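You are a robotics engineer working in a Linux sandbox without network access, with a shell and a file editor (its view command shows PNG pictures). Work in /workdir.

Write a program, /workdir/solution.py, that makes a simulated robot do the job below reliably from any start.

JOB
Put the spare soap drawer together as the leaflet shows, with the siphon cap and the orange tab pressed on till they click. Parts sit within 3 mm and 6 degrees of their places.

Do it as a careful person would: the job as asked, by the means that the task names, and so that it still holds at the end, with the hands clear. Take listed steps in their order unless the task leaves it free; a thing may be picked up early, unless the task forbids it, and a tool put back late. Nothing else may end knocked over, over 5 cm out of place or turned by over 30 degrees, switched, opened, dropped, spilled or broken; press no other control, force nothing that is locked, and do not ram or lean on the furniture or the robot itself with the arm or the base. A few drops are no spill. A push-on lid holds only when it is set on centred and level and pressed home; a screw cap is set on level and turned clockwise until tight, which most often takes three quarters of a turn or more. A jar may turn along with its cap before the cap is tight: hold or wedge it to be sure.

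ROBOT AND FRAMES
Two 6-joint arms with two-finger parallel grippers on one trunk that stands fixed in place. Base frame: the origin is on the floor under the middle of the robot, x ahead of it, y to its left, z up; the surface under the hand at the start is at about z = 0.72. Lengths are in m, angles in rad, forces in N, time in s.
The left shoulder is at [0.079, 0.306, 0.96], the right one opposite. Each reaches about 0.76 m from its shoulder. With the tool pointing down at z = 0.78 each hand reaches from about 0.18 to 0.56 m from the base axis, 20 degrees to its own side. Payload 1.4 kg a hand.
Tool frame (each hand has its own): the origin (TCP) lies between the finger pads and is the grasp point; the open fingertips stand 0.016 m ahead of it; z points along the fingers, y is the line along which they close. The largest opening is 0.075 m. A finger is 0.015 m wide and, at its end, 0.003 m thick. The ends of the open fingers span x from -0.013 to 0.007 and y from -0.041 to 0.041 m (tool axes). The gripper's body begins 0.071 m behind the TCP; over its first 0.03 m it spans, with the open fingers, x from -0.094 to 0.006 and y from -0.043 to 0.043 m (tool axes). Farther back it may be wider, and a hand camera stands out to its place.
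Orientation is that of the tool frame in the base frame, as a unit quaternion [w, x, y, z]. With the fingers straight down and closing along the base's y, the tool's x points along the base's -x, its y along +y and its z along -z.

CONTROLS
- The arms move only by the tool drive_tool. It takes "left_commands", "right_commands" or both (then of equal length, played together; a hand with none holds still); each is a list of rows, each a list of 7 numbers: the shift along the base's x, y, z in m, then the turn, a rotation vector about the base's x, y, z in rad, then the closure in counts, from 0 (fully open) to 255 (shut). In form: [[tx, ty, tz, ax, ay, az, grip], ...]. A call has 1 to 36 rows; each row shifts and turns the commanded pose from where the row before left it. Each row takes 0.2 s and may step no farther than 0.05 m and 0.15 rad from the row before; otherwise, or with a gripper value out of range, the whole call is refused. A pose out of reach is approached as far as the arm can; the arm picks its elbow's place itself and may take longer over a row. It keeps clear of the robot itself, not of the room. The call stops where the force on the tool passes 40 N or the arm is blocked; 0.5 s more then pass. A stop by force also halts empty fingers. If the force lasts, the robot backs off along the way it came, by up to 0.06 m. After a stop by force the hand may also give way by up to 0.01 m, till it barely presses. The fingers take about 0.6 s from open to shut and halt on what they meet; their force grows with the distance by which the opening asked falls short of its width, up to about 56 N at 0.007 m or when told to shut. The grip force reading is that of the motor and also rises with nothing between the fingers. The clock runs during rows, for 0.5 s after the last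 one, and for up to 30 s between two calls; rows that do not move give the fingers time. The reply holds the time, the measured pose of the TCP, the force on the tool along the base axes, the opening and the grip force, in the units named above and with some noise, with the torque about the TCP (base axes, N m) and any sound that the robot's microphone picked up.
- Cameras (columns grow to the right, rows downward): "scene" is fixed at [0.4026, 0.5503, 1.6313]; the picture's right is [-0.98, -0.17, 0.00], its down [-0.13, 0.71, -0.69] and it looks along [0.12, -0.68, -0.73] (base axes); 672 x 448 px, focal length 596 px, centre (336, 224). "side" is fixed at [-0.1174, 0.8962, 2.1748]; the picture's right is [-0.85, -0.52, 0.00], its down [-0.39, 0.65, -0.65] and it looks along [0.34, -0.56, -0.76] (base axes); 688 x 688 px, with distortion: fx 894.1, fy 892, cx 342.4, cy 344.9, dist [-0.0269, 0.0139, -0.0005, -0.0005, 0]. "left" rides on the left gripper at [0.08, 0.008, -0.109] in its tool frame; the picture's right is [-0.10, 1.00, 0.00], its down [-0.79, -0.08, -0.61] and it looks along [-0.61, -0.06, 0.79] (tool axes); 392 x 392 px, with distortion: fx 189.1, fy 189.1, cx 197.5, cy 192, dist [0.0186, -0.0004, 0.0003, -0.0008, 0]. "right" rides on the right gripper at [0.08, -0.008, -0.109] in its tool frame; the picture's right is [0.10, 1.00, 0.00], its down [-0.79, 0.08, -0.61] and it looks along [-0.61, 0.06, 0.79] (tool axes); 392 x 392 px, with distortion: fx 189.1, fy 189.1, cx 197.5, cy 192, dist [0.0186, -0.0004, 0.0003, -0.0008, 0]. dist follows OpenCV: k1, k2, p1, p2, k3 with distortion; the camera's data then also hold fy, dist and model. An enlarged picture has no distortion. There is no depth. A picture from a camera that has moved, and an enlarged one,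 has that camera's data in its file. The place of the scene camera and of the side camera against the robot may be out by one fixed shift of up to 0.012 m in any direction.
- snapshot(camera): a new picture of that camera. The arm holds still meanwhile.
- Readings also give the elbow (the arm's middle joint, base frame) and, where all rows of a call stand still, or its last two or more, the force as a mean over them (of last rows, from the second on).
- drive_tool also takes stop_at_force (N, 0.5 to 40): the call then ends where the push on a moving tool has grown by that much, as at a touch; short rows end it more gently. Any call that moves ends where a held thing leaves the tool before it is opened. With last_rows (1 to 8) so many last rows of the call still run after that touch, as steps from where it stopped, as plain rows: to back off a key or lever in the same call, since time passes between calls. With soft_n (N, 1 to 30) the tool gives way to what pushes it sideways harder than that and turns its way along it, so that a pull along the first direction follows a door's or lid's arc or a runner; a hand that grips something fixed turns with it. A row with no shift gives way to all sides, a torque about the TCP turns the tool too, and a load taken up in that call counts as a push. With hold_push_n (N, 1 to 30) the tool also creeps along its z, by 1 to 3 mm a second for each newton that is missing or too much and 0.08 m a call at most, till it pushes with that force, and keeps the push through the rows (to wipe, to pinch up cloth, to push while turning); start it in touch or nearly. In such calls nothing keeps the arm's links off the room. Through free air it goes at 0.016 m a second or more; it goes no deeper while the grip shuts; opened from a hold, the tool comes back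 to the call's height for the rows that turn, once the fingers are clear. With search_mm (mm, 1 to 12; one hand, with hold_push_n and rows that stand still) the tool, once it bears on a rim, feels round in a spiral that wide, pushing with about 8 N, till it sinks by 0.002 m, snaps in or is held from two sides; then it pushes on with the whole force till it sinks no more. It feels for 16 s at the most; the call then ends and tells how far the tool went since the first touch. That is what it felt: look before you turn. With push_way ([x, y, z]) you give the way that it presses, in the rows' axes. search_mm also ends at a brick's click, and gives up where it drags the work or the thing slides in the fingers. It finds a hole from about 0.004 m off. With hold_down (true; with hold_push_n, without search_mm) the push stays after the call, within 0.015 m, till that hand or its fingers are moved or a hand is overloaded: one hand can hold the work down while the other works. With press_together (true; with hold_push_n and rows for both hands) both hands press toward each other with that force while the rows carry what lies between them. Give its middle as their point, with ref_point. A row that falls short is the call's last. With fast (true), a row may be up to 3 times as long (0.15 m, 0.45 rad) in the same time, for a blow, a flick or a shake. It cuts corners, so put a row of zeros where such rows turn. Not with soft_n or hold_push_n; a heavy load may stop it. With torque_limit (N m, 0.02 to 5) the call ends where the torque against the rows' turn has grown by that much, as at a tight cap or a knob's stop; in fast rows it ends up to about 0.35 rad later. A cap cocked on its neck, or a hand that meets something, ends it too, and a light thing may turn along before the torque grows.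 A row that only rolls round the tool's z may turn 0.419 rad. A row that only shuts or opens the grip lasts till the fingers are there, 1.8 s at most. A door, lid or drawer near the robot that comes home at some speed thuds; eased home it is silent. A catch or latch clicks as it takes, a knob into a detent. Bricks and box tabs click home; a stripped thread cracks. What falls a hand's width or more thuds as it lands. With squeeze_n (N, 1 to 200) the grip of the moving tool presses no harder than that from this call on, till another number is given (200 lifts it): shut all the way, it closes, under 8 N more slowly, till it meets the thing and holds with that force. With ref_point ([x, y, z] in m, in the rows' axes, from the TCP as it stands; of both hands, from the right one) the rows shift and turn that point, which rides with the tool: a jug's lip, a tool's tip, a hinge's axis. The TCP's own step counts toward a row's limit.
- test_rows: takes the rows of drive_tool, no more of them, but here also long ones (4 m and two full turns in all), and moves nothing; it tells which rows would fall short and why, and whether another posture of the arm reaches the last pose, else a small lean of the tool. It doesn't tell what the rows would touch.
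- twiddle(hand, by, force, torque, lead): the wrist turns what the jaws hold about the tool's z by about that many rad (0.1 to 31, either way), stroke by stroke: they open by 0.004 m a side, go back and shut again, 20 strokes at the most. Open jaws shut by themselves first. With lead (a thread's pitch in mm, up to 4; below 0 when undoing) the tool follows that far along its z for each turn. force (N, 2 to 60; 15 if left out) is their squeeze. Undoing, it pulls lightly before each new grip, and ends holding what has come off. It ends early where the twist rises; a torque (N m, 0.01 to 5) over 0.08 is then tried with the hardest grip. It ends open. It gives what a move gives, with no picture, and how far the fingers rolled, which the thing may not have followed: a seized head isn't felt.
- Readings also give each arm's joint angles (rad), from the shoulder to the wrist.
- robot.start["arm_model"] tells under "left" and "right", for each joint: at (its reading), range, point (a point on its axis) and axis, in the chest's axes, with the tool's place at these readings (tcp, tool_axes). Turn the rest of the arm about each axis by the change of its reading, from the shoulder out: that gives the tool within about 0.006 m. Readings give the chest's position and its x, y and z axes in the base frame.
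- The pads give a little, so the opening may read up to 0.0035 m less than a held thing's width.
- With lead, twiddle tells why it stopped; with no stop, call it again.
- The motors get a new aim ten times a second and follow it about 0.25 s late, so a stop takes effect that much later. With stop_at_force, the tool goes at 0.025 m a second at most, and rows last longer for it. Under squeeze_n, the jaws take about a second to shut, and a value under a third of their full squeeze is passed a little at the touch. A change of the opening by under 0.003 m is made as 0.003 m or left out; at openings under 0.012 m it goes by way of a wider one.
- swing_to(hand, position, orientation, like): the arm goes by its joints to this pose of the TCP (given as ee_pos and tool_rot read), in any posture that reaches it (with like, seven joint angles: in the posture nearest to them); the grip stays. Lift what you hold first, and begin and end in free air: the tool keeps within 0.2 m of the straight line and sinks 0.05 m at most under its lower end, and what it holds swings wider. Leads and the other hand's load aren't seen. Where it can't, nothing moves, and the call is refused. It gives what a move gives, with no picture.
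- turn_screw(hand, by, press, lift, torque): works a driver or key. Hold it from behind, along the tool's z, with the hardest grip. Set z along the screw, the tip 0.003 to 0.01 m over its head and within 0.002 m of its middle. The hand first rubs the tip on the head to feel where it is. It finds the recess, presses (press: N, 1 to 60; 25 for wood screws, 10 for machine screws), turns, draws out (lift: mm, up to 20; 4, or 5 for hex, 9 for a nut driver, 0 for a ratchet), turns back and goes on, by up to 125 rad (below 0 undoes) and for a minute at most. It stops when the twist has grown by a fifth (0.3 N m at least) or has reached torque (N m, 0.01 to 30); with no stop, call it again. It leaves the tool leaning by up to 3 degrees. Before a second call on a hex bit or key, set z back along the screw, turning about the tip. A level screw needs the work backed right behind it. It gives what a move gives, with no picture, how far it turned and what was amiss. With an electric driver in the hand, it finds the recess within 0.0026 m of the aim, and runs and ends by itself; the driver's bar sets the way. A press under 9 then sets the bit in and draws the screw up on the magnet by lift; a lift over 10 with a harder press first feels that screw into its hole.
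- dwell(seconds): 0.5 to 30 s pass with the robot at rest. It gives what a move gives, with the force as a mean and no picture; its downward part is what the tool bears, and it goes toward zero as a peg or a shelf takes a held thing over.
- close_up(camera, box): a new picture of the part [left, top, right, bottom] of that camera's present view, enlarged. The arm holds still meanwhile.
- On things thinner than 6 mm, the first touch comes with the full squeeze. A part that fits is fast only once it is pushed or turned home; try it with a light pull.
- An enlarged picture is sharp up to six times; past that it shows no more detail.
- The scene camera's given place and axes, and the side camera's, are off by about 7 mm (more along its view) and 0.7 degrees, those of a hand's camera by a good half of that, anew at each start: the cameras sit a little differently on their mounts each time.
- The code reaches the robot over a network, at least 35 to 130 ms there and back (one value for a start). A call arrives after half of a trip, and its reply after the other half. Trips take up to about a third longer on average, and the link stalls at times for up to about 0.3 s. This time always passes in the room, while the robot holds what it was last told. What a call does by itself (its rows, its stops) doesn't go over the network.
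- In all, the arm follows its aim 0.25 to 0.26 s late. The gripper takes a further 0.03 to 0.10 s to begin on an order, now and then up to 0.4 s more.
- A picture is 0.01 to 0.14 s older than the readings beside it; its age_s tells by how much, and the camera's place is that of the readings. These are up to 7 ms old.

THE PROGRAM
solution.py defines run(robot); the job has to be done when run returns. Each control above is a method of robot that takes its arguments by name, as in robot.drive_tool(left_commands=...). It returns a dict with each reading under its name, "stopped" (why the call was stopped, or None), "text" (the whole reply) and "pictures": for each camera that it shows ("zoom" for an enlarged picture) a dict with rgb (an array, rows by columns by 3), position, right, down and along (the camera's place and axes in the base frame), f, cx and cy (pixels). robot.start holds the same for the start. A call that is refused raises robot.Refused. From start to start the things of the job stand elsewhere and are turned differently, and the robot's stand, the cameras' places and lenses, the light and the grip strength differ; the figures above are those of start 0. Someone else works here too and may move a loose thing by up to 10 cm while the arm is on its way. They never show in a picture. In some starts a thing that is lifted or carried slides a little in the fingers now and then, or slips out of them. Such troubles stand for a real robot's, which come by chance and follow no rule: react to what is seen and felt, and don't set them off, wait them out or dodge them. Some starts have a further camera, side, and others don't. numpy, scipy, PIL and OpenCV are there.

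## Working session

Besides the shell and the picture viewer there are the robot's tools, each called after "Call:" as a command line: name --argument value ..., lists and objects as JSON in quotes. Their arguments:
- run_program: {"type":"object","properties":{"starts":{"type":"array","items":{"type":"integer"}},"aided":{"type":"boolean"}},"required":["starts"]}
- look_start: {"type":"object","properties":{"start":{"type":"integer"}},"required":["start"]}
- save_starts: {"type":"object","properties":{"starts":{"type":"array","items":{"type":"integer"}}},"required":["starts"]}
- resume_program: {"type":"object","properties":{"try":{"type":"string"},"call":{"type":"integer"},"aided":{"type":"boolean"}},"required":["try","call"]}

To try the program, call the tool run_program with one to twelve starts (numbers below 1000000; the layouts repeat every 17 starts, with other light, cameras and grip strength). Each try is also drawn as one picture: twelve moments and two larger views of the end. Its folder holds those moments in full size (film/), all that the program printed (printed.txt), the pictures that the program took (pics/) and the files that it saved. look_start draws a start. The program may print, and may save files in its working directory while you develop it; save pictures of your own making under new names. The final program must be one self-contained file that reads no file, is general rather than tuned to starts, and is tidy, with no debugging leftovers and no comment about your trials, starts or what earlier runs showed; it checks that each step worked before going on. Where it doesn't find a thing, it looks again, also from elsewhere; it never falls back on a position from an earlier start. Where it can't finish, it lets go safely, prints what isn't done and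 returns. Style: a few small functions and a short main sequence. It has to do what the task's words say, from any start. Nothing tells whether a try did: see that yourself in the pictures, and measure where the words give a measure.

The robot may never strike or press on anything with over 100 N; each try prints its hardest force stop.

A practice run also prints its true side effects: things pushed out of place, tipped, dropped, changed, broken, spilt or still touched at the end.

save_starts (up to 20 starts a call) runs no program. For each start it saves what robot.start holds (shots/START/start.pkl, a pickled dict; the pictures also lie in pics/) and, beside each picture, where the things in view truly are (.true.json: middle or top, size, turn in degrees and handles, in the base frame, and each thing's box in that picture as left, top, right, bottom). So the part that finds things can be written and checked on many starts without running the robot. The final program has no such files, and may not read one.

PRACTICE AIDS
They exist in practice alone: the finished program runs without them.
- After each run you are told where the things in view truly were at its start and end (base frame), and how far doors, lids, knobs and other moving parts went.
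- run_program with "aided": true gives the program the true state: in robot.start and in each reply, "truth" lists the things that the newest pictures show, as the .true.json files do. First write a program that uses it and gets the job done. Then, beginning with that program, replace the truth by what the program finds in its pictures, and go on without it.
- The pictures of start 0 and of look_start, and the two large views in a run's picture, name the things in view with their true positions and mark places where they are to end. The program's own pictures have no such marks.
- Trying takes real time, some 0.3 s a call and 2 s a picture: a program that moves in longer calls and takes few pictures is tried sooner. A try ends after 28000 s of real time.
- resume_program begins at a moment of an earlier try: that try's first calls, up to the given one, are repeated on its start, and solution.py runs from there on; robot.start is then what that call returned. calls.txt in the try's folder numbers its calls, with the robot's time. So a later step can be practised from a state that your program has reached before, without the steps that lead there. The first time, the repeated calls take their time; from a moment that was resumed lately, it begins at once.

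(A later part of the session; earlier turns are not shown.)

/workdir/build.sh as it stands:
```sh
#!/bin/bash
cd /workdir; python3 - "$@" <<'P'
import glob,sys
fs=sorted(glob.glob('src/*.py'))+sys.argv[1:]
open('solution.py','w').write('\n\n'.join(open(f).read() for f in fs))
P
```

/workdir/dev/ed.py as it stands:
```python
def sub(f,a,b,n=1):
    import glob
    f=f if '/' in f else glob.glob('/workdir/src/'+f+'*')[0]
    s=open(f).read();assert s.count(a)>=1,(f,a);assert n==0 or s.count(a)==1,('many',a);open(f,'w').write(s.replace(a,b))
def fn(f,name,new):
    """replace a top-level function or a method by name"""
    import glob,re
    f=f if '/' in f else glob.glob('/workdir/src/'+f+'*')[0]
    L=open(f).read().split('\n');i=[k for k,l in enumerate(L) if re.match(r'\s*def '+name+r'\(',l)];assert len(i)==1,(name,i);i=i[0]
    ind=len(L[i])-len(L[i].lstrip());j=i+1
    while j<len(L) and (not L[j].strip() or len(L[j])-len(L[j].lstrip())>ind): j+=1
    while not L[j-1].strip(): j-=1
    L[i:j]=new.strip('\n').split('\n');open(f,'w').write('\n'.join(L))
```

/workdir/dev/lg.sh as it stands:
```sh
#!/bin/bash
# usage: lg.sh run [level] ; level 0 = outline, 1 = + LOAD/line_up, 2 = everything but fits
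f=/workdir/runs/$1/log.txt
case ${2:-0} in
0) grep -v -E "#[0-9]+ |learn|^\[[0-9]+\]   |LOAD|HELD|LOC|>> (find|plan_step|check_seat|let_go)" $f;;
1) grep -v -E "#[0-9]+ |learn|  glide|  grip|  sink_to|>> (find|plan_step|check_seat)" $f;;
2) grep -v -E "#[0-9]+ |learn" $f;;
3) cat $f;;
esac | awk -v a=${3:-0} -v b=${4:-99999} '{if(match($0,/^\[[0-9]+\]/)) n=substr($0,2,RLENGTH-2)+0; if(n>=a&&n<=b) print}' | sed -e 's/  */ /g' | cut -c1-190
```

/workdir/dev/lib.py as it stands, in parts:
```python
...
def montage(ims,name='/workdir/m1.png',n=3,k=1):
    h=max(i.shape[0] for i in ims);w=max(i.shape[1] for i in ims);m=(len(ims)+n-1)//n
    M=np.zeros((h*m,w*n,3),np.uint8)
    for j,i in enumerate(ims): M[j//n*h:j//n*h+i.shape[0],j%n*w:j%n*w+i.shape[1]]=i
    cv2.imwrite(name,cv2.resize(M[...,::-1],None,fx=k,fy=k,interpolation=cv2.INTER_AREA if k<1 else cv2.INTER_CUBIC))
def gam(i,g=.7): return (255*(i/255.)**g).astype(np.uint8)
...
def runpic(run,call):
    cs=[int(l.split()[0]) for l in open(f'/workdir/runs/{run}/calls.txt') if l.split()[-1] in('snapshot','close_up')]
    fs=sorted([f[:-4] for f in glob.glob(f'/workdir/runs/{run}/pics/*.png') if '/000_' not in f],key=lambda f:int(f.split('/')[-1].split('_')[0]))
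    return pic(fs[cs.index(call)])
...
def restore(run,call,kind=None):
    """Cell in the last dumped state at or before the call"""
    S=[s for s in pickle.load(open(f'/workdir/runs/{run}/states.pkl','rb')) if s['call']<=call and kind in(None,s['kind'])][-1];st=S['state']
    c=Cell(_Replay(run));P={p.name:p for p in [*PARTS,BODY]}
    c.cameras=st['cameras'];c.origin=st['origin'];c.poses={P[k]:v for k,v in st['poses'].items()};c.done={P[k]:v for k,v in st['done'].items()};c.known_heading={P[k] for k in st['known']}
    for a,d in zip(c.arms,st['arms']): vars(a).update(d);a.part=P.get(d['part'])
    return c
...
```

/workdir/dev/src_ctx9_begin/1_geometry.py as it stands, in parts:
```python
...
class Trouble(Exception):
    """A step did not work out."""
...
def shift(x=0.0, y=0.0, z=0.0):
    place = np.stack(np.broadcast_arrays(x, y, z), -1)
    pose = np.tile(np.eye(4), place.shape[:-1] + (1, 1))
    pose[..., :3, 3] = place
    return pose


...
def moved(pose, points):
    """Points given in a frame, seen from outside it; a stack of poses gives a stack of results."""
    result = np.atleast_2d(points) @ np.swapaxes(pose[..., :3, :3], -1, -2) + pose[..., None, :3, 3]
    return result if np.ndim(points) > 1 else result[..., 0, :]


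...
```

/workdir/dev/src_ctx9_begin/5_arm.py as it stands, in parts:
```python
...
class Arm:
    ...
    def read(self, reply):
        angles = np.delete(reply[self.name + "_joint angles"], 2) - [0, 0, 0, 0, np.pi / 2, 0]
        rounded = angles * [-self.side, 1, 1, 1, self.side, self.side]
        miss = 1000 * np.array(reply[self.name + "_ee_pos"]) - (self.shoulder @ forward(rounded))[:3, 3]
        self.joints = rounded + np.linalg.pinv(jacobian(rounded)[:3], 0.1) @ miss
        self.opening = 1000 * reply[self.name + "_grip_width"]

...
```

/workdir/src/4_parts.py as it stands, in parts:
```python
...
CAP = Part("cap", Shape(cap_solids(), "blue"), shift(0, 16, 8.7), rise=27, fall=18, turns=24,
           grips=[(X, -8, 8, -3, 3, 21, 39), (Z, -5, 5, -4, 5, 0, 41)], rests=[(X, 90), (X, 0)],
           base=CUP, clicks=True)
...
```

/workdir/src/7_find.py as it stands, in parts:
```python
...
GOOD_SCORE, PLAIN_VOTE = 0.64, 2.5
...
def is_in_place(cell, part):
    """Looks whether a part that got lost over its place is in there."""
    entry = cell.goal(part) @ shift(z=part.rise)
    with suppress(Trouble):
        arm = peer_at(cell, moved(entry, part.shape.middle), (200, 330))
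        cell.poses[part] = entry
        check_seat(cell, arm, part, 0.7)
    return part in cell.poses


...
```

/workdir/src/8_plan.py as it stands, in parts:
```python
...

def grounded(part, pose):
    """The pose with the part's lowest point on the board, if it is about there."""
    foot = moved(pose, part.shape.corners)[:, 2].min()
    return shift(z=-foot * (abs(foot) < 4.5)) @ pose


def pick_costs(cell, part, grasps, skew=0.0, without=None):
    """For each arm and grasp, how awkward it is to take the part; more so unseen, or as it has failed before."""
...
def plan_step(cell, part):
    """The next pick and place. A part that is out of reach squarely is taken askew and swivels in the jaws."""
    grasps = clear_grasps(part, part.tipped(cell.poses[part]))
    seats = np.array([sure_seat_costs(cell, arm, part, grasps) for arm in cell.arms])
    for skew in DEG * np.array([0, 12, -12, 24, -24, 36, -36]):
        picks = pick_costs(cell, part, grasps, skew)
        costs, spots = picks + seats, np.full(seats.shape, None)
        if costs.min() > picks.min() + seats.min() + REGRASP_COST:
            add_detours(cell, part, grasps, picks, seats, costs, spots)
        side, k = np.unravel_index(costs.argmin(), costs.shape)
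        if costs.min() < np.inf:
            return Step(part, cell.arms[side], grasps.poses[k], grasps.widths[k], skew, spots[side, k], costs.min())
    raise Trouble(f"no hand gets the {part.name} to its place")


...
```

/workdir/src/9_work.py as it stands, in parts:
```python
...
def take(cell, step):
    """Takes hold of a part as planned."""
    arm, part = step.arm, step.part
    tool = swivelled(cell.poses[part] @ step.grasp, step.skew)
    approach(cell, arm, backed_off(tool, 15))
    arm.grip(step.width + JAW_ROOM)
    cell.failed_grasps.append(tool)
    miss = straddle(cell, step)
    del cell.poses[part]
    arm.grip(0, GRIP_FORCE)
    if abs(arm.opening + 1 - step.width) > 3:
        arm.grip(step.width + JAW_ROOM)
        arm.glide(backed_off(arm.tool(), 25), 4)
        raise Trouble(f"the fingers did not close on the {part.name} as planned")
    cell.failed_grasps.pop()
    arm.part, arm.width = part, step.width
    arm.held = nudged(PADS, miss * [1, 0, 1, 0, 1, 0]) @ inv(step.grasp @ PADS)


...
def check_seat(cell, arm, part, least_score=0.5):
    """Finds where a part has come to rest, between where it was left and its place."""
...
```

```bash
cd /workdir && cat dev/debug.py dev/quiet.py dev/noside.py; cat dev/lib.py
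```

```text
import pickle as _pk, time as _tm, sys as _sys, traceback as _tb
np.set_printoptions(precision=2,suppress=True,linewidth=190)
_N=[0];_G={};_T={}
def _gam(i): return (255*(i/255.)**.7).astype(np.uint8)
def _draw(v,sh,T,text,im=None):
    im=_gam(v.picture['rgb']).copy() if im is None else im;v=View(v.picture,v.pose,v.screens)
    for u in v.project(moved(T,seen_edges(v,sh,T)[0]))-.5: cv2.circle(im,(int(u[0]*16),int(u[1]*16)),10,(255,0,0),-1,cv2.LINE_AA,4)
    cv2.putText(im,text,(4,14),0,.45,(255,255,0),1);return im
def _name(sh): return next((p.name for p in PARTS if p.shape is sh),'body' if sh is BODY.shape else 'fingers')
def _g(a,b): return np.round(gap(a,b)*np.repeat([1,1/DEG],3),1)
def _log(*a): print('[%d]'%_G.get('calls',0),*a)
def _wrapfit(fname):
    f=globals()[fname]
    def w(shape,pose,views,*a,**k):
        top=not _G.get('in');_G['in']=True
        try: r=f(shape,pose,views,*a,**k)
        finally:
            if top: _G['in']=False
        if top:
            _N[0]+=1;p0=pose[0] if fname=='search' else pose;who=_sys._getframe(1).f_code.co_name;who=_sys._getframe(2).f_code.co_name if who[0]=='<' else who
            _log('#%d'%_N[0],who,fname,_name(shape),'%.2f'%r.score,r.count,_g(p0,r.pose))
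            ims=[_draw(v,shape,r.pose,'%d %s %s %.2f'%(_N[0],who,_name(shape),r.score)) for v in views]
            if ims:
                h=max(i.shape[0] for i in ims);cv2.imwrite('f%03d.jpg'%_N[0],np.hstack([np.pad(i,((0,h-i.shape[0]),(0,0),(0,0))) for i in ims])[...,::-1],[1,90])
        return r
    globals()[fname]=w
_wrapfit('fit');_wrapfit('search');_wrapfit('refine')
def _trace(owner,name,show=None):
    f=getattr(owner,name) if owner else globals()[name]
    def w(*a,**k):
        try: r=f(*a,**k)
        except Trouble as e: _log(name,'TROUBLE',e);raise
        _log(name,show(r,*a) if show else '');return r
    setattr(owner,name,w) if owner else globals().__setitem__(name,w)
class _Robot:
    def __init__(s,r): 
        s.r=r;s.start=r.start;s.Refused=r.Refused
        for t in r.start.get('truth') or []: _G.setdefault('truth',{})[t['name'].split()[-1]]=t
    def __getattr__(s,n):
        def call(**k):
            if _tm.time()-_G['t0']>_G.get('cap',5000): raise RuntimeError('time cap')
            _G['calls']=_G.get('calls',0)+1;t=_tm.time();r=getattr(s.r,n)(**k);_T.setdefault(n[:5]+k.get('camera','')[:2],[]).append(_tm.time()-t)
            for t in r.get('truth') or []: _G.setdefault('truth',{})[t['name'].split()[-1]]=t
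            if n=='drive_tool':
                odd=[l for l in r['text'].split('\n') if not l.startswith(('clock','left_','right_','chest','left joints','right joints','stops so far'))]
                if odd: _log('TEXT',str(odd).replace('hand out of reach, approached as far as the arm can','OOR'))
            return r
        return call
def _vs(cell,part,pose):
    t=_G.get('truth',{}).get(part.name.split()[-1]);b=_G.get('truth',{}).get('body')
    mid=moved(pose,part.shape.middle);yaw=np.arctan2(*(pose[1::-1,2] if part is CAP else pose[1::-1,0]))/DEG
    if not t or not b: return mid,round(yaw,1)
    B=shift(*1000*np.array(b['centre'][:2]),729)@turn(Z,b['yaw']*DEG)
    return mid,'err',mid-moved(inv(B),1000*np.array(t['centre'])),round((yaw-t['yaw']+b['yaw']+90)%360-90,1)
_learn=Arm.learn
def _l(s,tool):
    before=s.tool();_learn(s,tool);_log('learn',s.name,_g(before,tool))
Arm.learn=_l
_run=run
def run(robot):
    t=_G['t0']=_tm.time()
    import builtins;P=builtins.print;f=open('log.txt','w')
    def p(*a):
        P(*a,file=f);f.flush()
        if not str(a[0]).startswith('[') and not _G.get('quiet'): P(*a)
    globals()['print']=p
    try: _run(_Robot(robot))
    except Exception: print('time cap' if 'time cap' in _tb.format_exc() else _tb.format_exc()[-900:])
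    finally:
        print('real %.0f s, cpu %.0f, %d calls, %d MB'%(_tm.time()-t,_tm.process_time(),_G.get('calls',0),__import__('resource').getrusage(0).ru_maxrss/1000));_pk.dump(_F,open('follow.pkl','wb'));_pk.dump(_S,open('states.pkl','wb'))
def _top(name,show=None):
    f=globals()[name]
    def w(*a,**k):
        _log('>>',name,*[x.name for x in a if isinstance(x,(Part,Arm))])
        r=f(*a,**k)
        if show: _log('<<',name,*show(r,*a))
        return r
    globals()[name]=w
def _tilt(T): return round(float(np.arccos(np.clip(-T[2,2],-1,1))/DEG))
_top('plan_step',lambda r,c,p:(r.arm.name,'tilt',_tilt(c.poses[p]@r.grasp),'w',r.width,'cost %.1f'%r.cost,None if r.spot is None else r.spot[:3,3],'q',r.arm.solve(c.poses[p]@r.grasp)))
_top('find',lambda r,c,p:(p.name,*_vs(c,p,c.poses[p])))
for _n in('take','drag','set_down','seat','press','check_heading','let_go'): _top(_n)
_top('check_seat',lambda r,c,a,p,*_:(p.name,'MISFIT',np.round(misfit(c,p)*np.repeat([1,1/DEG],3),1)))
def _save(items,who,score):
    _N[0]+=1;ims=[]
    for v,things in items:
        im=None
        for sh,T in things: im=_draw(v,sh,T,'%d %s %.2f'%(_N[0],who,score),im)
        ims.append(im)
    h=max(i.shape[0] for i in ims);cv2.imwrite('f%03d.jpg'%_N[0],np.hstack([np.pad(i,((0,h-i.shape[0]),(0,0),(0,0))) for i in ims])[...,::-1],[1,90]);return _N[0]
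_ad=adjust
def adjust(sightings,centre,*a):
    r=_ad(sightings,centre,*a)
    if not _G.get('in'): _G.setdefault('adj',[]).append((r,sightings,centre))
    return r
def _best(who,pick=None):
    A=_G.pop('adj',None)
    if not A or not A[0][1]: return ('hidden',)
    r,S,C=max(A,key=pick or (lambda a:evidence(a[0])));V={}
    for s in S: V.setdefault(id(s.view),(s.view,[]))[1].append((s.shape,(r.pose if s.sign>0 else inv(r.pose))@s.pose))
    return 'f%d'%_save(V.values(),who,r.score),'/'.join('%.2f'%a[0].score for a in A[:3]),'%.2f'%r.score,r.count,_g(np.eye(4),inv(C)@r.pose@C)
_fl=fit_load
def fit_load(arm,views):
    _G['adj']=[];p=arm.part;before=arm.tool()@arm.held
    r=_fl(arm,views);now=arm.tool()@arm.held
    _log('HELD' if len(views)==1 else 'HELD+',*_best('held',lambda a:-norm(a[0].pose@before-now) if r else a[0].score),'open %.1f'%arm.opening,'' if r else 'REJECTED')
    if _sys._getframe(1).f_code.co_name=='enter':
        tw=gap(shift(z=p.rise)@_G['cell'].goal(p)@p.symmetries,now)*np.repeat([1,1/DEG],3);_log('LOAD',p.name,'vs entry',np.round(tw[norm(tw[:,3:],axis=1).argmin()],1))
    return r
_ml=measure_load
def measure_load(cell,arm):
    _G['held0']=arm.held;return _ml(cell,arm)
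_lo=locate
def locate(cell,arm,cu):
    _G['adj']=[];_dump('loc',cell,arm=arm.name,held0=_G.get('held0'))
    try: return _lo(cell,arm,cu)
    finally: _log('LOC',*_best('loc'))
def _state(cell):
    nm=lambda p:p and p.name
    return dict(cameras=dict(cell.cameras),origin=cell.origin,poses={p.name:T for p,T in cell.poses.items()},done={p.name:T for p,T in cell.done.items()},known=[p.name for p in cell.known_heading],
        arms=[dict({k:v for k,v in vars(a).items() if k!='robot'},part=nm(a.part),sightings=list(a.sightings)) for a in cell.arms])
_S=[]
def _dump(kind,cell,**k): _S.append(dict(k,kind=kind,call=_G.get('calls',0),state=_state(cell)))
_adv=advance
def advance(cell,part):
    _dump('adv',cell,part=part.name);_log('ADV',part.name,'t=%d'%(_tm.time()-_G['t0']));return _adv(cell,part)
_ins=install
def install(cell,part):
    if part.name in _G.get('only',part.name) and part not in cell.done: _ins(cell,part)
_ci=Cell.__init__
def _c(s,r): _G['cell']=s;_ci(s,r)
Cell.__init__=_c
def _arm(name,show):
    f=getattr(Arm,name)
    def w(s,*a,**k):
        n=_G.get('calls',0);T=s.tool();r=f(s,*a,**k);_log(' ',name,'calls',_G.get('calls',0)-n,*show(s,T,*a,**k));return r
    setattr(Arm,name,w)
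_arm('glide',lambda s,T,pose,*a,**k:('by',_g(T,pose)[:3],'miss',_g(pose,s.tool())))
_arm('line_up',lambda s,T,t,sl,h,tol:('miss %.2f'%s.drop_miss(t,sl),'h %.1f'%(s.tool()[2,3]-s.tool(t)[2,3]),'q',s.joints))
_arm('sink_to',lambda s,T,h,tol:('by %.1f short %.1f'%(h-T[2,3],s.tool()[2,3]-h),))
_arm('bear',lambda s,T,f,*a,**k:(f,'moved',_g(T,s.tool())))
_arm('grip',lambda s,T,o,*a:(o,'->%.1f'%s.opening))

_F=[];_fo=Arm.follow
def _f(s,*st,free=True):
    path=np.vstack([s.joints,*st]);rec=dict(arm=s.name,path=path,free=free,band=s.friction(path[-1])[1],sag=s.friction(path[-1])[0],aim=s.aim,part=s.part and s.part.name,who=_sys._getframe(1).f_code.co_name,call=_G.get('calls',0))
    _fo(s,*st,free=free);_F.append(dict(rec,q=s.joints))
Arm.follow=_f
_pl=Arm.play
def _p(s,*a,**k):
    part=s.part
    try: _pl(s,*a,**k)
    except Trouble:
        if part and not s.part: _log('SLIP',part.name,(s.tool()@s.held)[:3,3])
        raise
Arm.play=_p
_cu=Arm.has_crept
def _cu2(s,pic):
    q=s.joints;d=s.mount_as_reported(pic)-s.reported_mount;r=_cu(s,pic)
    if r: _log('CATCHUP',d,(s.joints-q)/DEG)
    return r
Arm.has_crept=_cu2
_G['quiet']=True
_ci2=Cell.__init__
def _c2(s,r): _ci2(s,r);s.cameras.pop('side',None)
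Cell.__init__=_c2
import glob,pickle,json,time,sys,os
for _f in sorted(glob.glob('/workdir/src/*.py')): exec(compile(open(_f).read(),_f,'exec'))
np.set_printoptions(precision=2,suppress=True,linewidth=190)
def montage(ims,name='/workdir/m1.png',n=3,k=1):
    h=max(i.shape[0] for i in ims);w=max(i.shape[1] for i in ims);m=(len(ims)+n-1)//n
    M=np.zeros((h*m,w*n,3),np.uint8)
    for j,i in enumerate(ims): M[j//n*h:j//n*h+i.shape[0],j%n*w:j%n*w+i.shape[1]]=i
    cv2.imwrite(name,cv2.resize(M[...,::-1],None,fx=k,fy=k,interpolation=cv2.INTER_AREA if k<1 else cv2.INTER_CUBIC))
def gam(i,g=.7): return (255*(i/255.)**g).astype(np.uint8)
def draw(v,items,k=1,col=(255,0,0),text=None):
    im=cv2.resize(gam(v.picture['rgb']),None,fx=k,fy=k,interpolation=cv2.INTER_CUBIC)
    for sh,T in items:
        for u in v.project(moved(T,seen_edges(v,sh,T)[0]))*k-.5: cv2.circle(im,(int(u[0]*16),int(u[1]*16)),12,col,-1,cv2.LINE_AA,4)
    if text: cv2.putText(im,text,(4,16),0,.5,(255,255,0),1)
    return im
def truth(s):
    d={}
    for f in glob.glob(f'/workdir/shots/{s}/pics/*.true.json'):
        for t in json.load(open(f))['things']: d[t['name'].split()[-1]]=t
    g=d['gate'];B=shift(*g['centre'][:2]*np.array([1e3,1e3]),729)@turn(Z,g['yaw']*DEG)@shift(170,-220.5)@turn(Z,-90*DEG)
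    if 'body' in d: B[:2,3]=np.array(d['body']['centre'][:2])*1e3
    out={}
    for k,t in d.items():
        if k in('gate','sieve','cup','cap','grid','tab','panel'):
            T=shift(t['centre'][0]*1e3,t['centre'][1]*1e3,729)@turn(Z,t['yaw']*DEG)
            if k=='panel': T=T@shift(0,-3)
            if k=='cap': T=T@shift(0,0,t['centre'][2]*1e3-729)@turn(Y,90*DEG)@shift(0,0,-20.5)
            out[k]=inv(B)@T
    return B,out,d
def start(s): return pickle.load(open(f'/workdir/shots/{s}/start.pkl','rb'))
def pic(path):
    d=json.load(open(path+'.json'));d['rgb']=cv2.imread(path+'.png')[...,::-1].copy();return d
def runpic(run,call):
    cs=[int(l.split()[0]) for l in open(f'/workdir/runs/{run}/calls.txt') if l.split()[-1] in('snapshot','close_up')]
    fs=sorted([f[:-4] for f in glob.glob(f'/workdir/runs/{run}/pics/*.png') if '/000_' not in f],key=lambda f:int(f.split('/')[-1].split('_')[0]))
    return pic(fs[cs.index(call)])
def runview(run,call):
    p=runpic(run,call);B=truth(int(run.split('start')[1])%17)[0];return View(p,inv(B)@reported_pose(p))
def bodyview(run,call):
    v=runview(run,call);s=search(BODY.shape,along_sight(v,BODY.shape,np.eye(4),range(-30,31,10),range(-6,7,2)),[v],50,FREE,level=False,tries=5)
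    return View(v.picture,inv(s.pose)@v.pose,[(BODY.shape,np.eye(4))])
def fitdims(make,p,groups,n=3):
    """groups: list of [views, pose]; Gauss-Newton on the score of dims by coordinate search"""
    def cost(p):
        sh=Shape(make(*p));c=[]
        for g in groups:
            T=fit(sh,g[1],g[0],.6,FREE).pose
            for v in g[0]:
                m=match(Sighting(v,sh,T,[1]),T,np.zeros((1,6)),.5)
                if m: r,_,t=m(np.zeros((1,6)));c.append(t/(1+6*r*r))
        return -np.concatenate(c).mean()
    p=np.array(p,float);c=cost(p)
    for st in (1,.5,.25)[:n]:
        for i in range(len(p)):
            for d in (st,-st):
                for _ in range(6):
                    q=p.copy();q[i]+=d;k=cost(q)
                    if k<c-1e-4: p,c=q,k
                    else: break
        print(st,p,round(c,3))
    return p
class _Replay:
    def __init__(s,run):
        s.start=dict(start(int(run.split('start')[1])%17));s.start['pictures']={f.split('_')[-1][:-4]:pic(f[:-4]) for f in glob.glob(f'/workdir/runs/{run}/pics/000_*.png')}
def restore(run,call,kind=None):
    """Cell in the last dumped state at or before the call"""
    S=[s for s in pickle.load(open(f'/workdir/runs/{run}/states.pkl','rb')) if s['call']<=call and kind in(None,s['kind'])][-1];st=S['state']
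    c=Cell(_Replay(run));P={p.name:p for p in [*PARTS,BODY]}
    c.cameras=st['cameras'];c.origin=st['origin'];c.poses={P[k]:v for k,v in st['poses'].items()};c.done={P[k]:v for k,v in st['done'].items()};c.known_heading={P[k] for k in st['known']}
    for a,d in zip(c.arms,st['arms']): vars(a).update(d);a.part=P.get(d['part'])
    return c
def camof(run,call):
    p=runpic(run,call);R=_Replay(run).start['pictures']
    for k in('scene','side'):
        if k in R and np.allclose(R[k]['position'],p['position'],atol=1e-3): return k
def cview(c,run,call): return c.view(camof(run,call),runpic(run,call))
def g_(a,b): return np.round(gap(a,b)*np.repeat([1,1/DEG],3),1)
```

```bash
cd /workdir && dev/lg.sh 039_start311 3 | tail -70 | head -30 | cut -c1-200; python3 - <<'E'
exec(open('dev/lib.py').read())
ims=[gam(runpic('039_start311',c)['rgb']) for c in (569,570,571,576,577,578)]
montage(ims,n=3,k=.8)
E
```

```text
[558] #433 anchored fit body 0.90 949 [-0.2 -0.3 0.4 -0.3 0. -0.1]
[558] #434 anchored fit body 0.75 209 [-1.8 -0.4 0. -0.2 -0.3 0.1]
[558] #435 anchored search body 0.84 173 [ 5.7 3.9 -2. 1.4 1.1 -0.5]
[558] learn left [ 0.6 -0.1 0.3 0.1 0.1 -0.1]
[558] LOC f436 0.71/0.79 0.71 620 [-0.5 -0.1 0.5 0. 0.1 0.1]
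[558] HELD+ f437 0.75/0.75/0.66 0.75 320 [-0.1 -0.1 -0.1 0. 0. -0.1] open 13.5 
[558] LOAD panel vs entry [-2.7 -2.8 30. 0.1 -0.1 0.1]
[559] sink_to calls 1 by -11.0 short -1.3
[560] glide calls 1 by [ 4.3 5.1 -13.7] miss [-1.5 -2. -1.9 -0.4 0.3 0. ]
[562] sink_to calls 2 by -11.1 short 1.7
[563] HELD f438 0.76/0.77/0.68 0.77 201 [ 0. 0. 0.1 -0. -0.1 -0.1] open 13.5 
[565] #439 track_body fit body 0.89 840 [-0.7 -0.9 0. -0.2 -0. -0. ]
[565] #440 anchored fit body 0.90 839 [-0.1 -0.3 0.3 -0.4 0. -0.1]
[565] #441 anchored fit body 0.86 127 [ 1.1 0.3 0. -0.1 -0.3 0.5]
[565] learn left [-0. 0.3 0.1 0. 0.1 -0. ]
[565] LOC f442 0.88/0.88 0.88 357 [-0.1 0.3 -0.1 -0. 0.1 0. ]
[565] HELD+ f443 0.74/0.74/0.68 0.74 273 [ 0. 0. 0. 0. -0. 0.] open 13.5 
[565] LOAD panel vs entry [-0.9 -0.7 -7. -0.4 0.2 -0. ]
[566] glide calls 1 by [ 0.6 0.3 -14.5] miss [-0.1 -0.6 1.7 -0.3 0.3 -0.1]
[566] >> let_go left
[567] grip calls 1 32 ->32.4
[568] glide calls 1 by [-0.2 0.2 35. ] miss [ 2.1 1. 0.3 0.6 -0.4 -0.1]
[568] >> check_seat left panel
[569] #444 track_body fit body 0.89 899 [-0.4 0.2 0. -0.2 -0. -0.1]
[569] #445 anchored fit body 0.88 898 [-0. -0.3 0.1 -0.3 -0. -0.1]
[570] #446 anchored fit body 0.87 107 [ 4. 0.3 1.3 0.1 -1.4 0.4]
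[571] #447 check_seat fit panel 0.00 0 [0. 0. 0. 0. 0. 0.]
[571] #448 check_seat fit panel 0.00 0 [0. 0. 0. 0. 0. 0.]
Trying again: the panel is not to be seen at its place.
[571] ADV panel t=2130
```

View /workdir/m1.png

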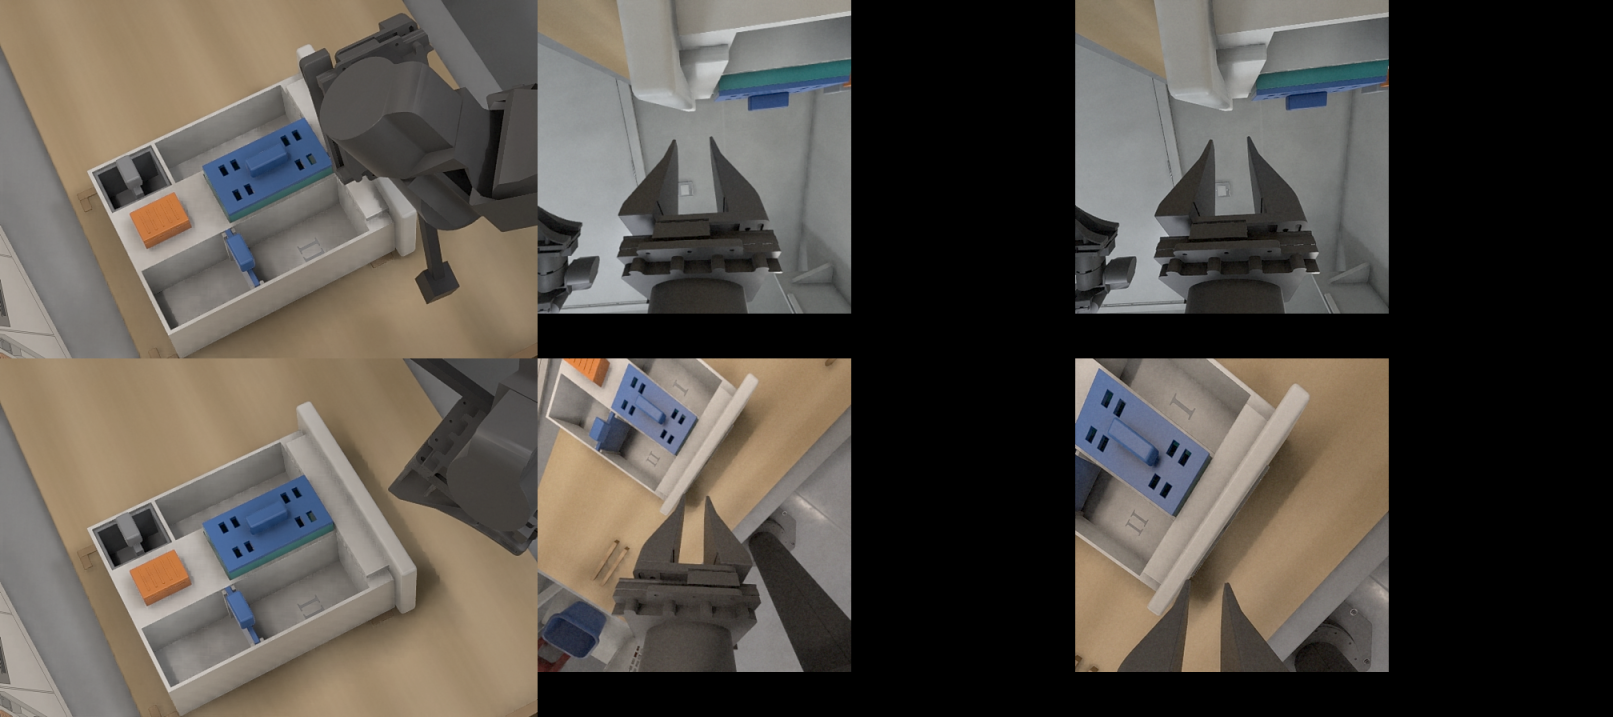

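```bash
cd /workdir && python3 - <<'E'
import glob,re
for f in sorted(glob.glob('runs/0[23]*_start*/**/log.txt',recursive=True)):
    L=open(f).read().split('\n')
    for i,l in enumerate(L):
        if '>> find' in l:
            seg=[]
            for m in L[i+1:i+40]:
                if '<< find' in m or '>> find' in m: break
                seg.append(m)
            sc=[(float(m.split()[5]),int(m.split()[6])) for m in seg if 'check_seat fit' in m]
            if sc: print(f.split('/')[1],l,max(sc,key=lambda s:s[0]*s[1]**.5),[m for m in seg if 'MISFIT' in m])
E
grep -h "<< check_seat" -B1 runs/03[369]_start*/log.txt 2>/dev/null | head -0; python3 - <<'E'
import glob,collections
import numpy as np
D=collections.defaultdict(list)
for f in sorted(glob.glob('/workdir/runs/03[369]_start*/**/log.txt',recursive=True)):
    L=open(f).read().split('\n');cur=[]
    for l in L:
        if '>> check_seat' in l: cur=[]
        if 'check_seat fit' in l: cur.append(float(l.split()[5]))
        if '<< check_seat' in l: D[l.split()[3]].append(max(cur))
for k,v in D.items(): print(k,len(v),np.sort(v)[:6],np.median(v))
E
```

```text
032_start63 [165] >> find gate (0.23, 347) []
033_start70 [532] >> find cap (0.55, 67) []
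039_start311 [572] >> find panel (0.74, 655) []
gate 28 [0.77 0.79 0.79 0.8  0.8  0.8 ] 0.84
sieve 28 [0.7  0.71 0.73 0.74 0.75 0.75] 0.78
cup 28 [0.79 0.81 0.83 0.83 0.84 0.85] 0.86
cap 52 [0.75 0.82 0.83 0.87 0.88 0.89] 0.92
grid 26 [0.83 0.84 0.84 0.84 0.84 0.86] 0.885
tab 52 [0.67 0.7  0.75 0.76 0.77 0.78] 0.82
panel 27 [0.67 0.68 0.7  0.71 0.71 0.73] 0.79
```

```bash
cd /workdir && python3 - <<'E'
exec(open('dev/ed.py').read())
fn('8','grounded','''
def grounded(part, pose):
    """The pose with the part's lowest point on the board, if it is about there or seems sunk into it."""
    corners = moved(pose, part.shape.corners)
    foot, within_board = corners[:, 2].min(), (abs(corners[:, :2] - [0, -60]) < [425, 175]).all()
    return shift(z=-foot * (foot < 4.5 and (within_board or foot > -4.5))) @ pose
''')
sub('8','''    raise Trouble(f"no hand gets the {part.name} to its place")''','''    del cell.poses[part]
    raise Trouble(f"no hand gets the {part.name} to its place")''')
sub('7','check_seat(cell, arm, part, 0.7)','check_seat(cell, arm, part, GOOD_SCORE)')
E
ls runs/037_start108/pics | head -40; python3 - <<'E'
exec(open('/workdir/dev/lib.py').read())
fs=sorted(glob.glob('/workdir/runs/037_start108/pics/*.png'))
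ims=[cv2.resize(cv2.imread(f)[...,::-1],(330,330)) for f in fs[:4]+fs[8:19]]
montage(ims,n=5,k=1)
E
```

```text
000_left.json
000_left.png
000_right.json
000_right.png
000_scene.json
000_scene.png
000_side.json
000_side.png
004_scene.json
004_scene.png
005_zoom.json
005_zoom.png
006_side.json
006_side.png
007_zoom.json
007_zoom.png
011_zoom.json
011_zoom.png
012_zoom.json
012_zoom.png
016_zoom.json
016_zoom.png
020_zoom.json
020_zoom.png
023_zoom.json
023_zoom.png
026_zoom.json
026_zoom.png
030_zoom.json
030_zoom.png
034_zoom.json
034_zoom.png
038_zoom.json
038_zoom.png
041_zoom.json
041_zoom.png
045_zoom.json
045_zoom.png
048_zoom.json
048_zoom.png
```

View /workdir/m1.png

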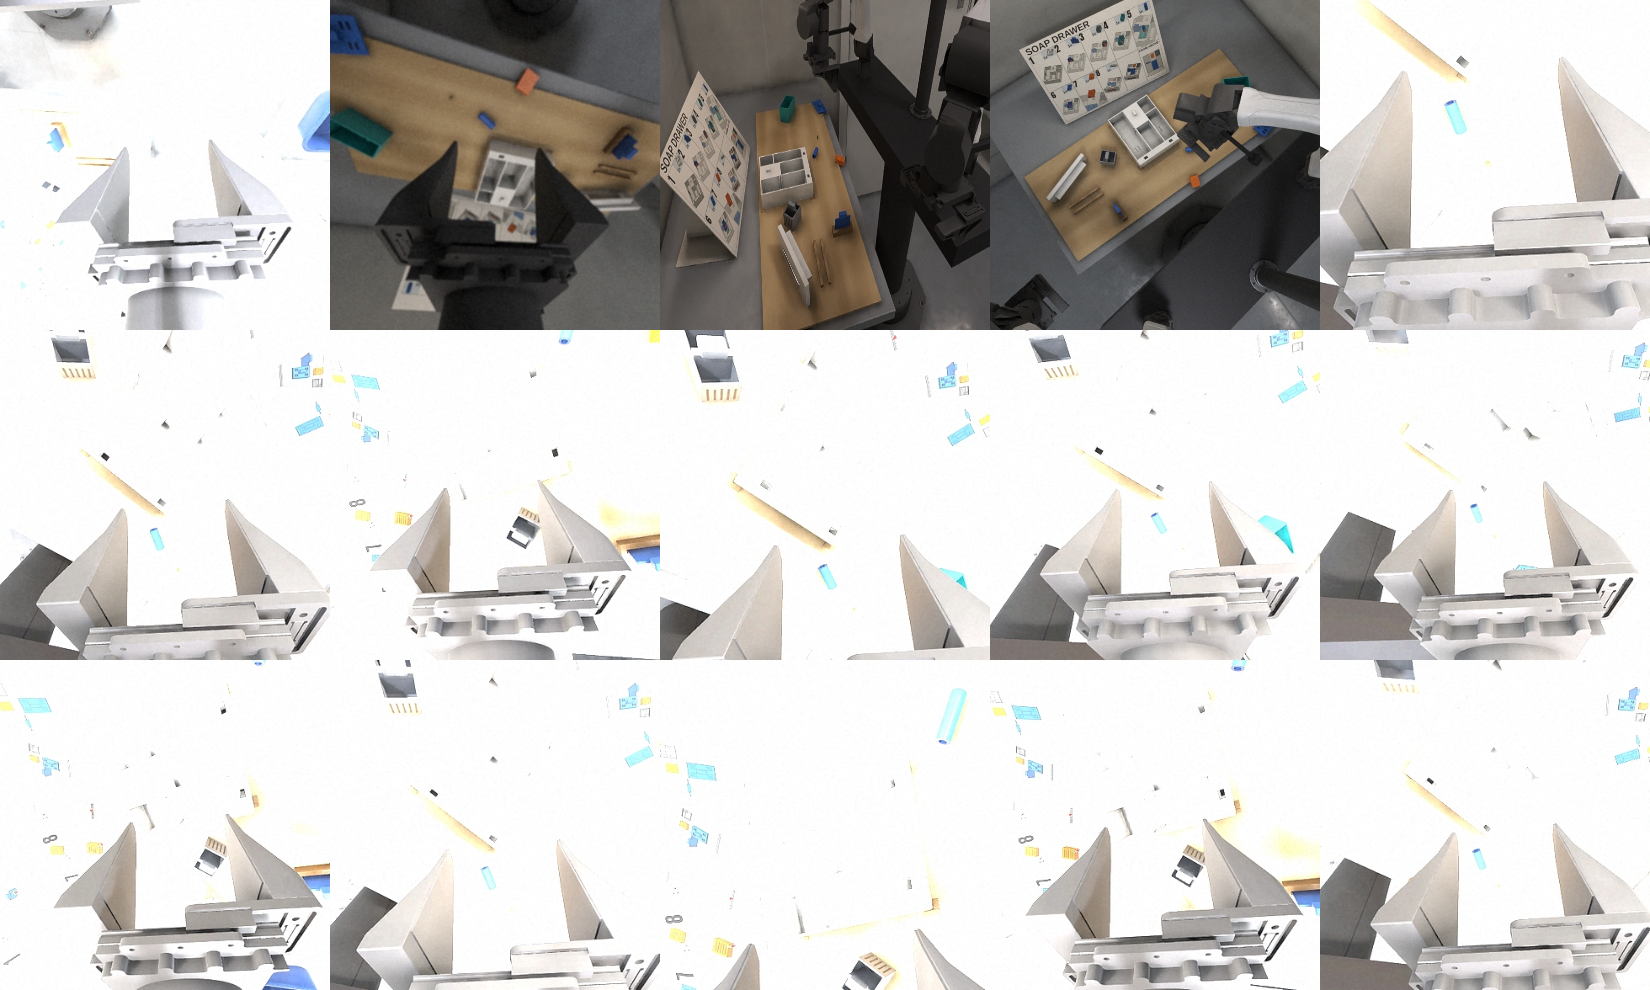

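Call:
save_starts --starts '[600,601,602,603,604,605,606,607,608,609,610,611,612,613,614,615,616,617,618,619]'

```text
shots/600: start.pkl, pics/000_scene.true.json, pics/000_right.true.json, pics/000_left.true.json, pics/000_side.true.json
shots/601: start.pkl, pics/000_scene.true.json, pics/000_right.true.json, pics/000_left.true.json, pics/000_side.true.json
shots/602: start.pkl, pics/000_scene.true.json, pics/000_right.true.json, pics/000_left.true.json, pics/000_side.true.json
shots/603: start.pkl, pics/000_scene.true.json, pics/000_right.true.json, pics/000_left.true.json, pics/000_side.true.json
shots/604: start.pkl, pics/000_scene.true.json, pics/000_right.true.json, pics/000_left.true.json, pics/000_side.true.json
shots/605: start.pkl, pics/000_scene.true.json, pics/000_right.true.json, pics/000_left.true.json, pics/000_side.true.json
shots/606: start.pkl, pics/000_scene.true.json, pics/000_right.true.json, pics/000_left.true.json, pics/000_side.true.json
shots/607: start.pkl, pics/000_scene.true.json, pics/000_right.true.json, pics/000_left.true.json, pics/000_side.true.json
shots/608: start.pkl, pics/000_scene.true.json, pics/000_right.true.json, pics/000_left.true.json, pics/000_side.true.json
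shots/609: start.pkl, pics/000_scene.true.json, pics/000_right.true.json, pics/000_left.true.json, pics/000_side.true.json
shots/610: start.pkl, pics/000_scene.true.json, pics/000_right.true.json, pics/000_left.true.json, pics/000_side.true.json
shots/611: start.pkl, pics/000_scene.true.json, pics/000_right.true.json, pics/000_left.true.json, pics/000_side.true.json
shots/612: start.pkl, pics/000_scene.true.json, pics/000_right.true.json, pics/000_left.true.json, pics/000_side.true.json
shots/613: start.pkl, pics/000_scene.true.json, pics/000_right.true.json, pics/000_left.true.json, pics/000_side.true.json
shots/614: start.pkl, pics/000_scene.true.json, pics/000_right.true.json, pics/000_left.true.json, pics/000_side.true.json
shots/615: start.pkl, pics/000_scene.true.json, pics/000_right.true.json, pics/000_left.true.json, pics/000_side.true.json
shots/616: start.pkl, pics/000_scene.true.json, pics/000_right.true.json, pics/000_left.true.json, pics/000_side.true.json
shots/617: start.pkl, pics/000_scene.true.json, pics/000_right.true.json, pics/000_left.true.json, pics/000_side.true.json
shots/618: start.pkl, pics/000_scene.true.json, pics/000_right.true.json, pics/000_left.true.json, pics/000_side.true.json
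shots/619: start.pkl, pics/000_scene.true.json, pics/000_right.true.json, pics/000_left.true.json, pics/000_side.true.json
```

```bash
cd /workdir && python3 - <<'E'
import glob,cv2,numpy as np
seen={}
for f in glob.glob('shots/*/pics/000_*.png')+glob.glob('runs/*/pics/000_*.png'):
    if 'marked' in f: continue
    s=f.split('/')[1].split('start')[-1];cam=f.split('_')[-1][:-4]
    if cam not in('left','right','scene','side'): continue
    im=cv2.imread(f);seen[s,cam]=(round(float((im.min(2)>250).mean()),3),int(im.mean()))
print(len({k[0] for k in seen}))
print(sorted([(v,k) for k,v in seen.items()],reverse=True)[:12])
print(sorted([(v[1],k) for k,v in seen.items()])[:8],sorted([(v[1],k) for k,v in seen.items()])[-8:])
print('no side',[s for s in {k[0] for k in seen} if (s,'side') not in seen])
E
```

```text
125
[((0.701, 240), ('108', 'left')), ((0.025, 111), ('316', 'scene')), ((0.015, 132), ('30', 'scene')), ((0.012, 110), ('302', 'scene')), ((0.012, 104), ('20011', 'scene')), ((0.01, 109), ('314', 'scene')), ((0.009, 107), ('117', 'side')), ((0.008, 124), ('315', 'scene')), ((0.007, 110), ('612', 'right')), ((0.007, 106), ('308', 'scene')), ((0.006, 135), ('106', 'scene')), ((0.006, 126), ('37', 'scene'))]
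[(57, ('614', 'right')), (58, ('123456', 'right')), (60, ('104', 'left')), (63, ('105', 'left')), (63, ('5003', 'right')), (63, ('605', 'right')), (63, ('68', 'left')), (64, ('603', 'left'))] [(117, ('29', 'scene')), (119, ('602', 'scene')), (119, ('602', 'side')), (124, ('315', 'scene')), (126, ('37', 'scene')), (132, ('30', 'scene')), (135, ('106', 'scene')), (240, ('108', 'left'))]
no side []
```

```bash
cd /workdir && python3 - <<'E'
exec(open('dev/lib.py').read())
c=restore('039_start307',361,'adv')
print(c.poses[CAP][:3,3],grounded(CAP,c.poses[CAP])[:3,3])
s=plan_step(c,CAP);print(s.arm.name,s.cost,s.spot)
E
./build.sh dev/debug.py dev/quiet.py; cat dev/sum.sh; python3 -c "print([(s,s%17) for s in range(400,417)])"
```

```text
[ 241.28 -121.94    3.16] [ 241.28 -121.94    8.03]
right 4.552917527334756 None
#!/bin/bash
# one line per start: steps with call numbers
cd /workdir/runs
for d in $1_start*; do echo "== $d snaps $(grep -c 'heard: snap' $d/log.txt) thuds $(grep -c 'heard: thud' $d/log.txt) side $(ls $d/pics | grep -c 000_side.png)"
awk '/ADV/{if($3!=p){printf "| %s%s ",$3,$1;p=$3}} />> (set_down|drag|press|seat)/{printf "%s ",$3} /SLIP/{printf "SLIP%s ",$1} /CATCHUP/{printf "CU "} /^Trying/{printf "T "} />> find/&&seen{printf "find-%s ",$4} />> take/{seen=1} END{print ""}' $d/log.txt
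grep -v '^\[' $d/log.txt | cut -c1-170 | uniq -c | sed 's/^ *//' | tail -${2:-8}; done
[(400, 9), (401, 10), (402, 11), (403, 12), (404, 13), (405, 14), (406, 15), (407, 16), (408, 0), (409, 1), (410, 2), (411, 3), (412, 4), (413, 5), (414, 6), (415, 7), (416, 8)]
```

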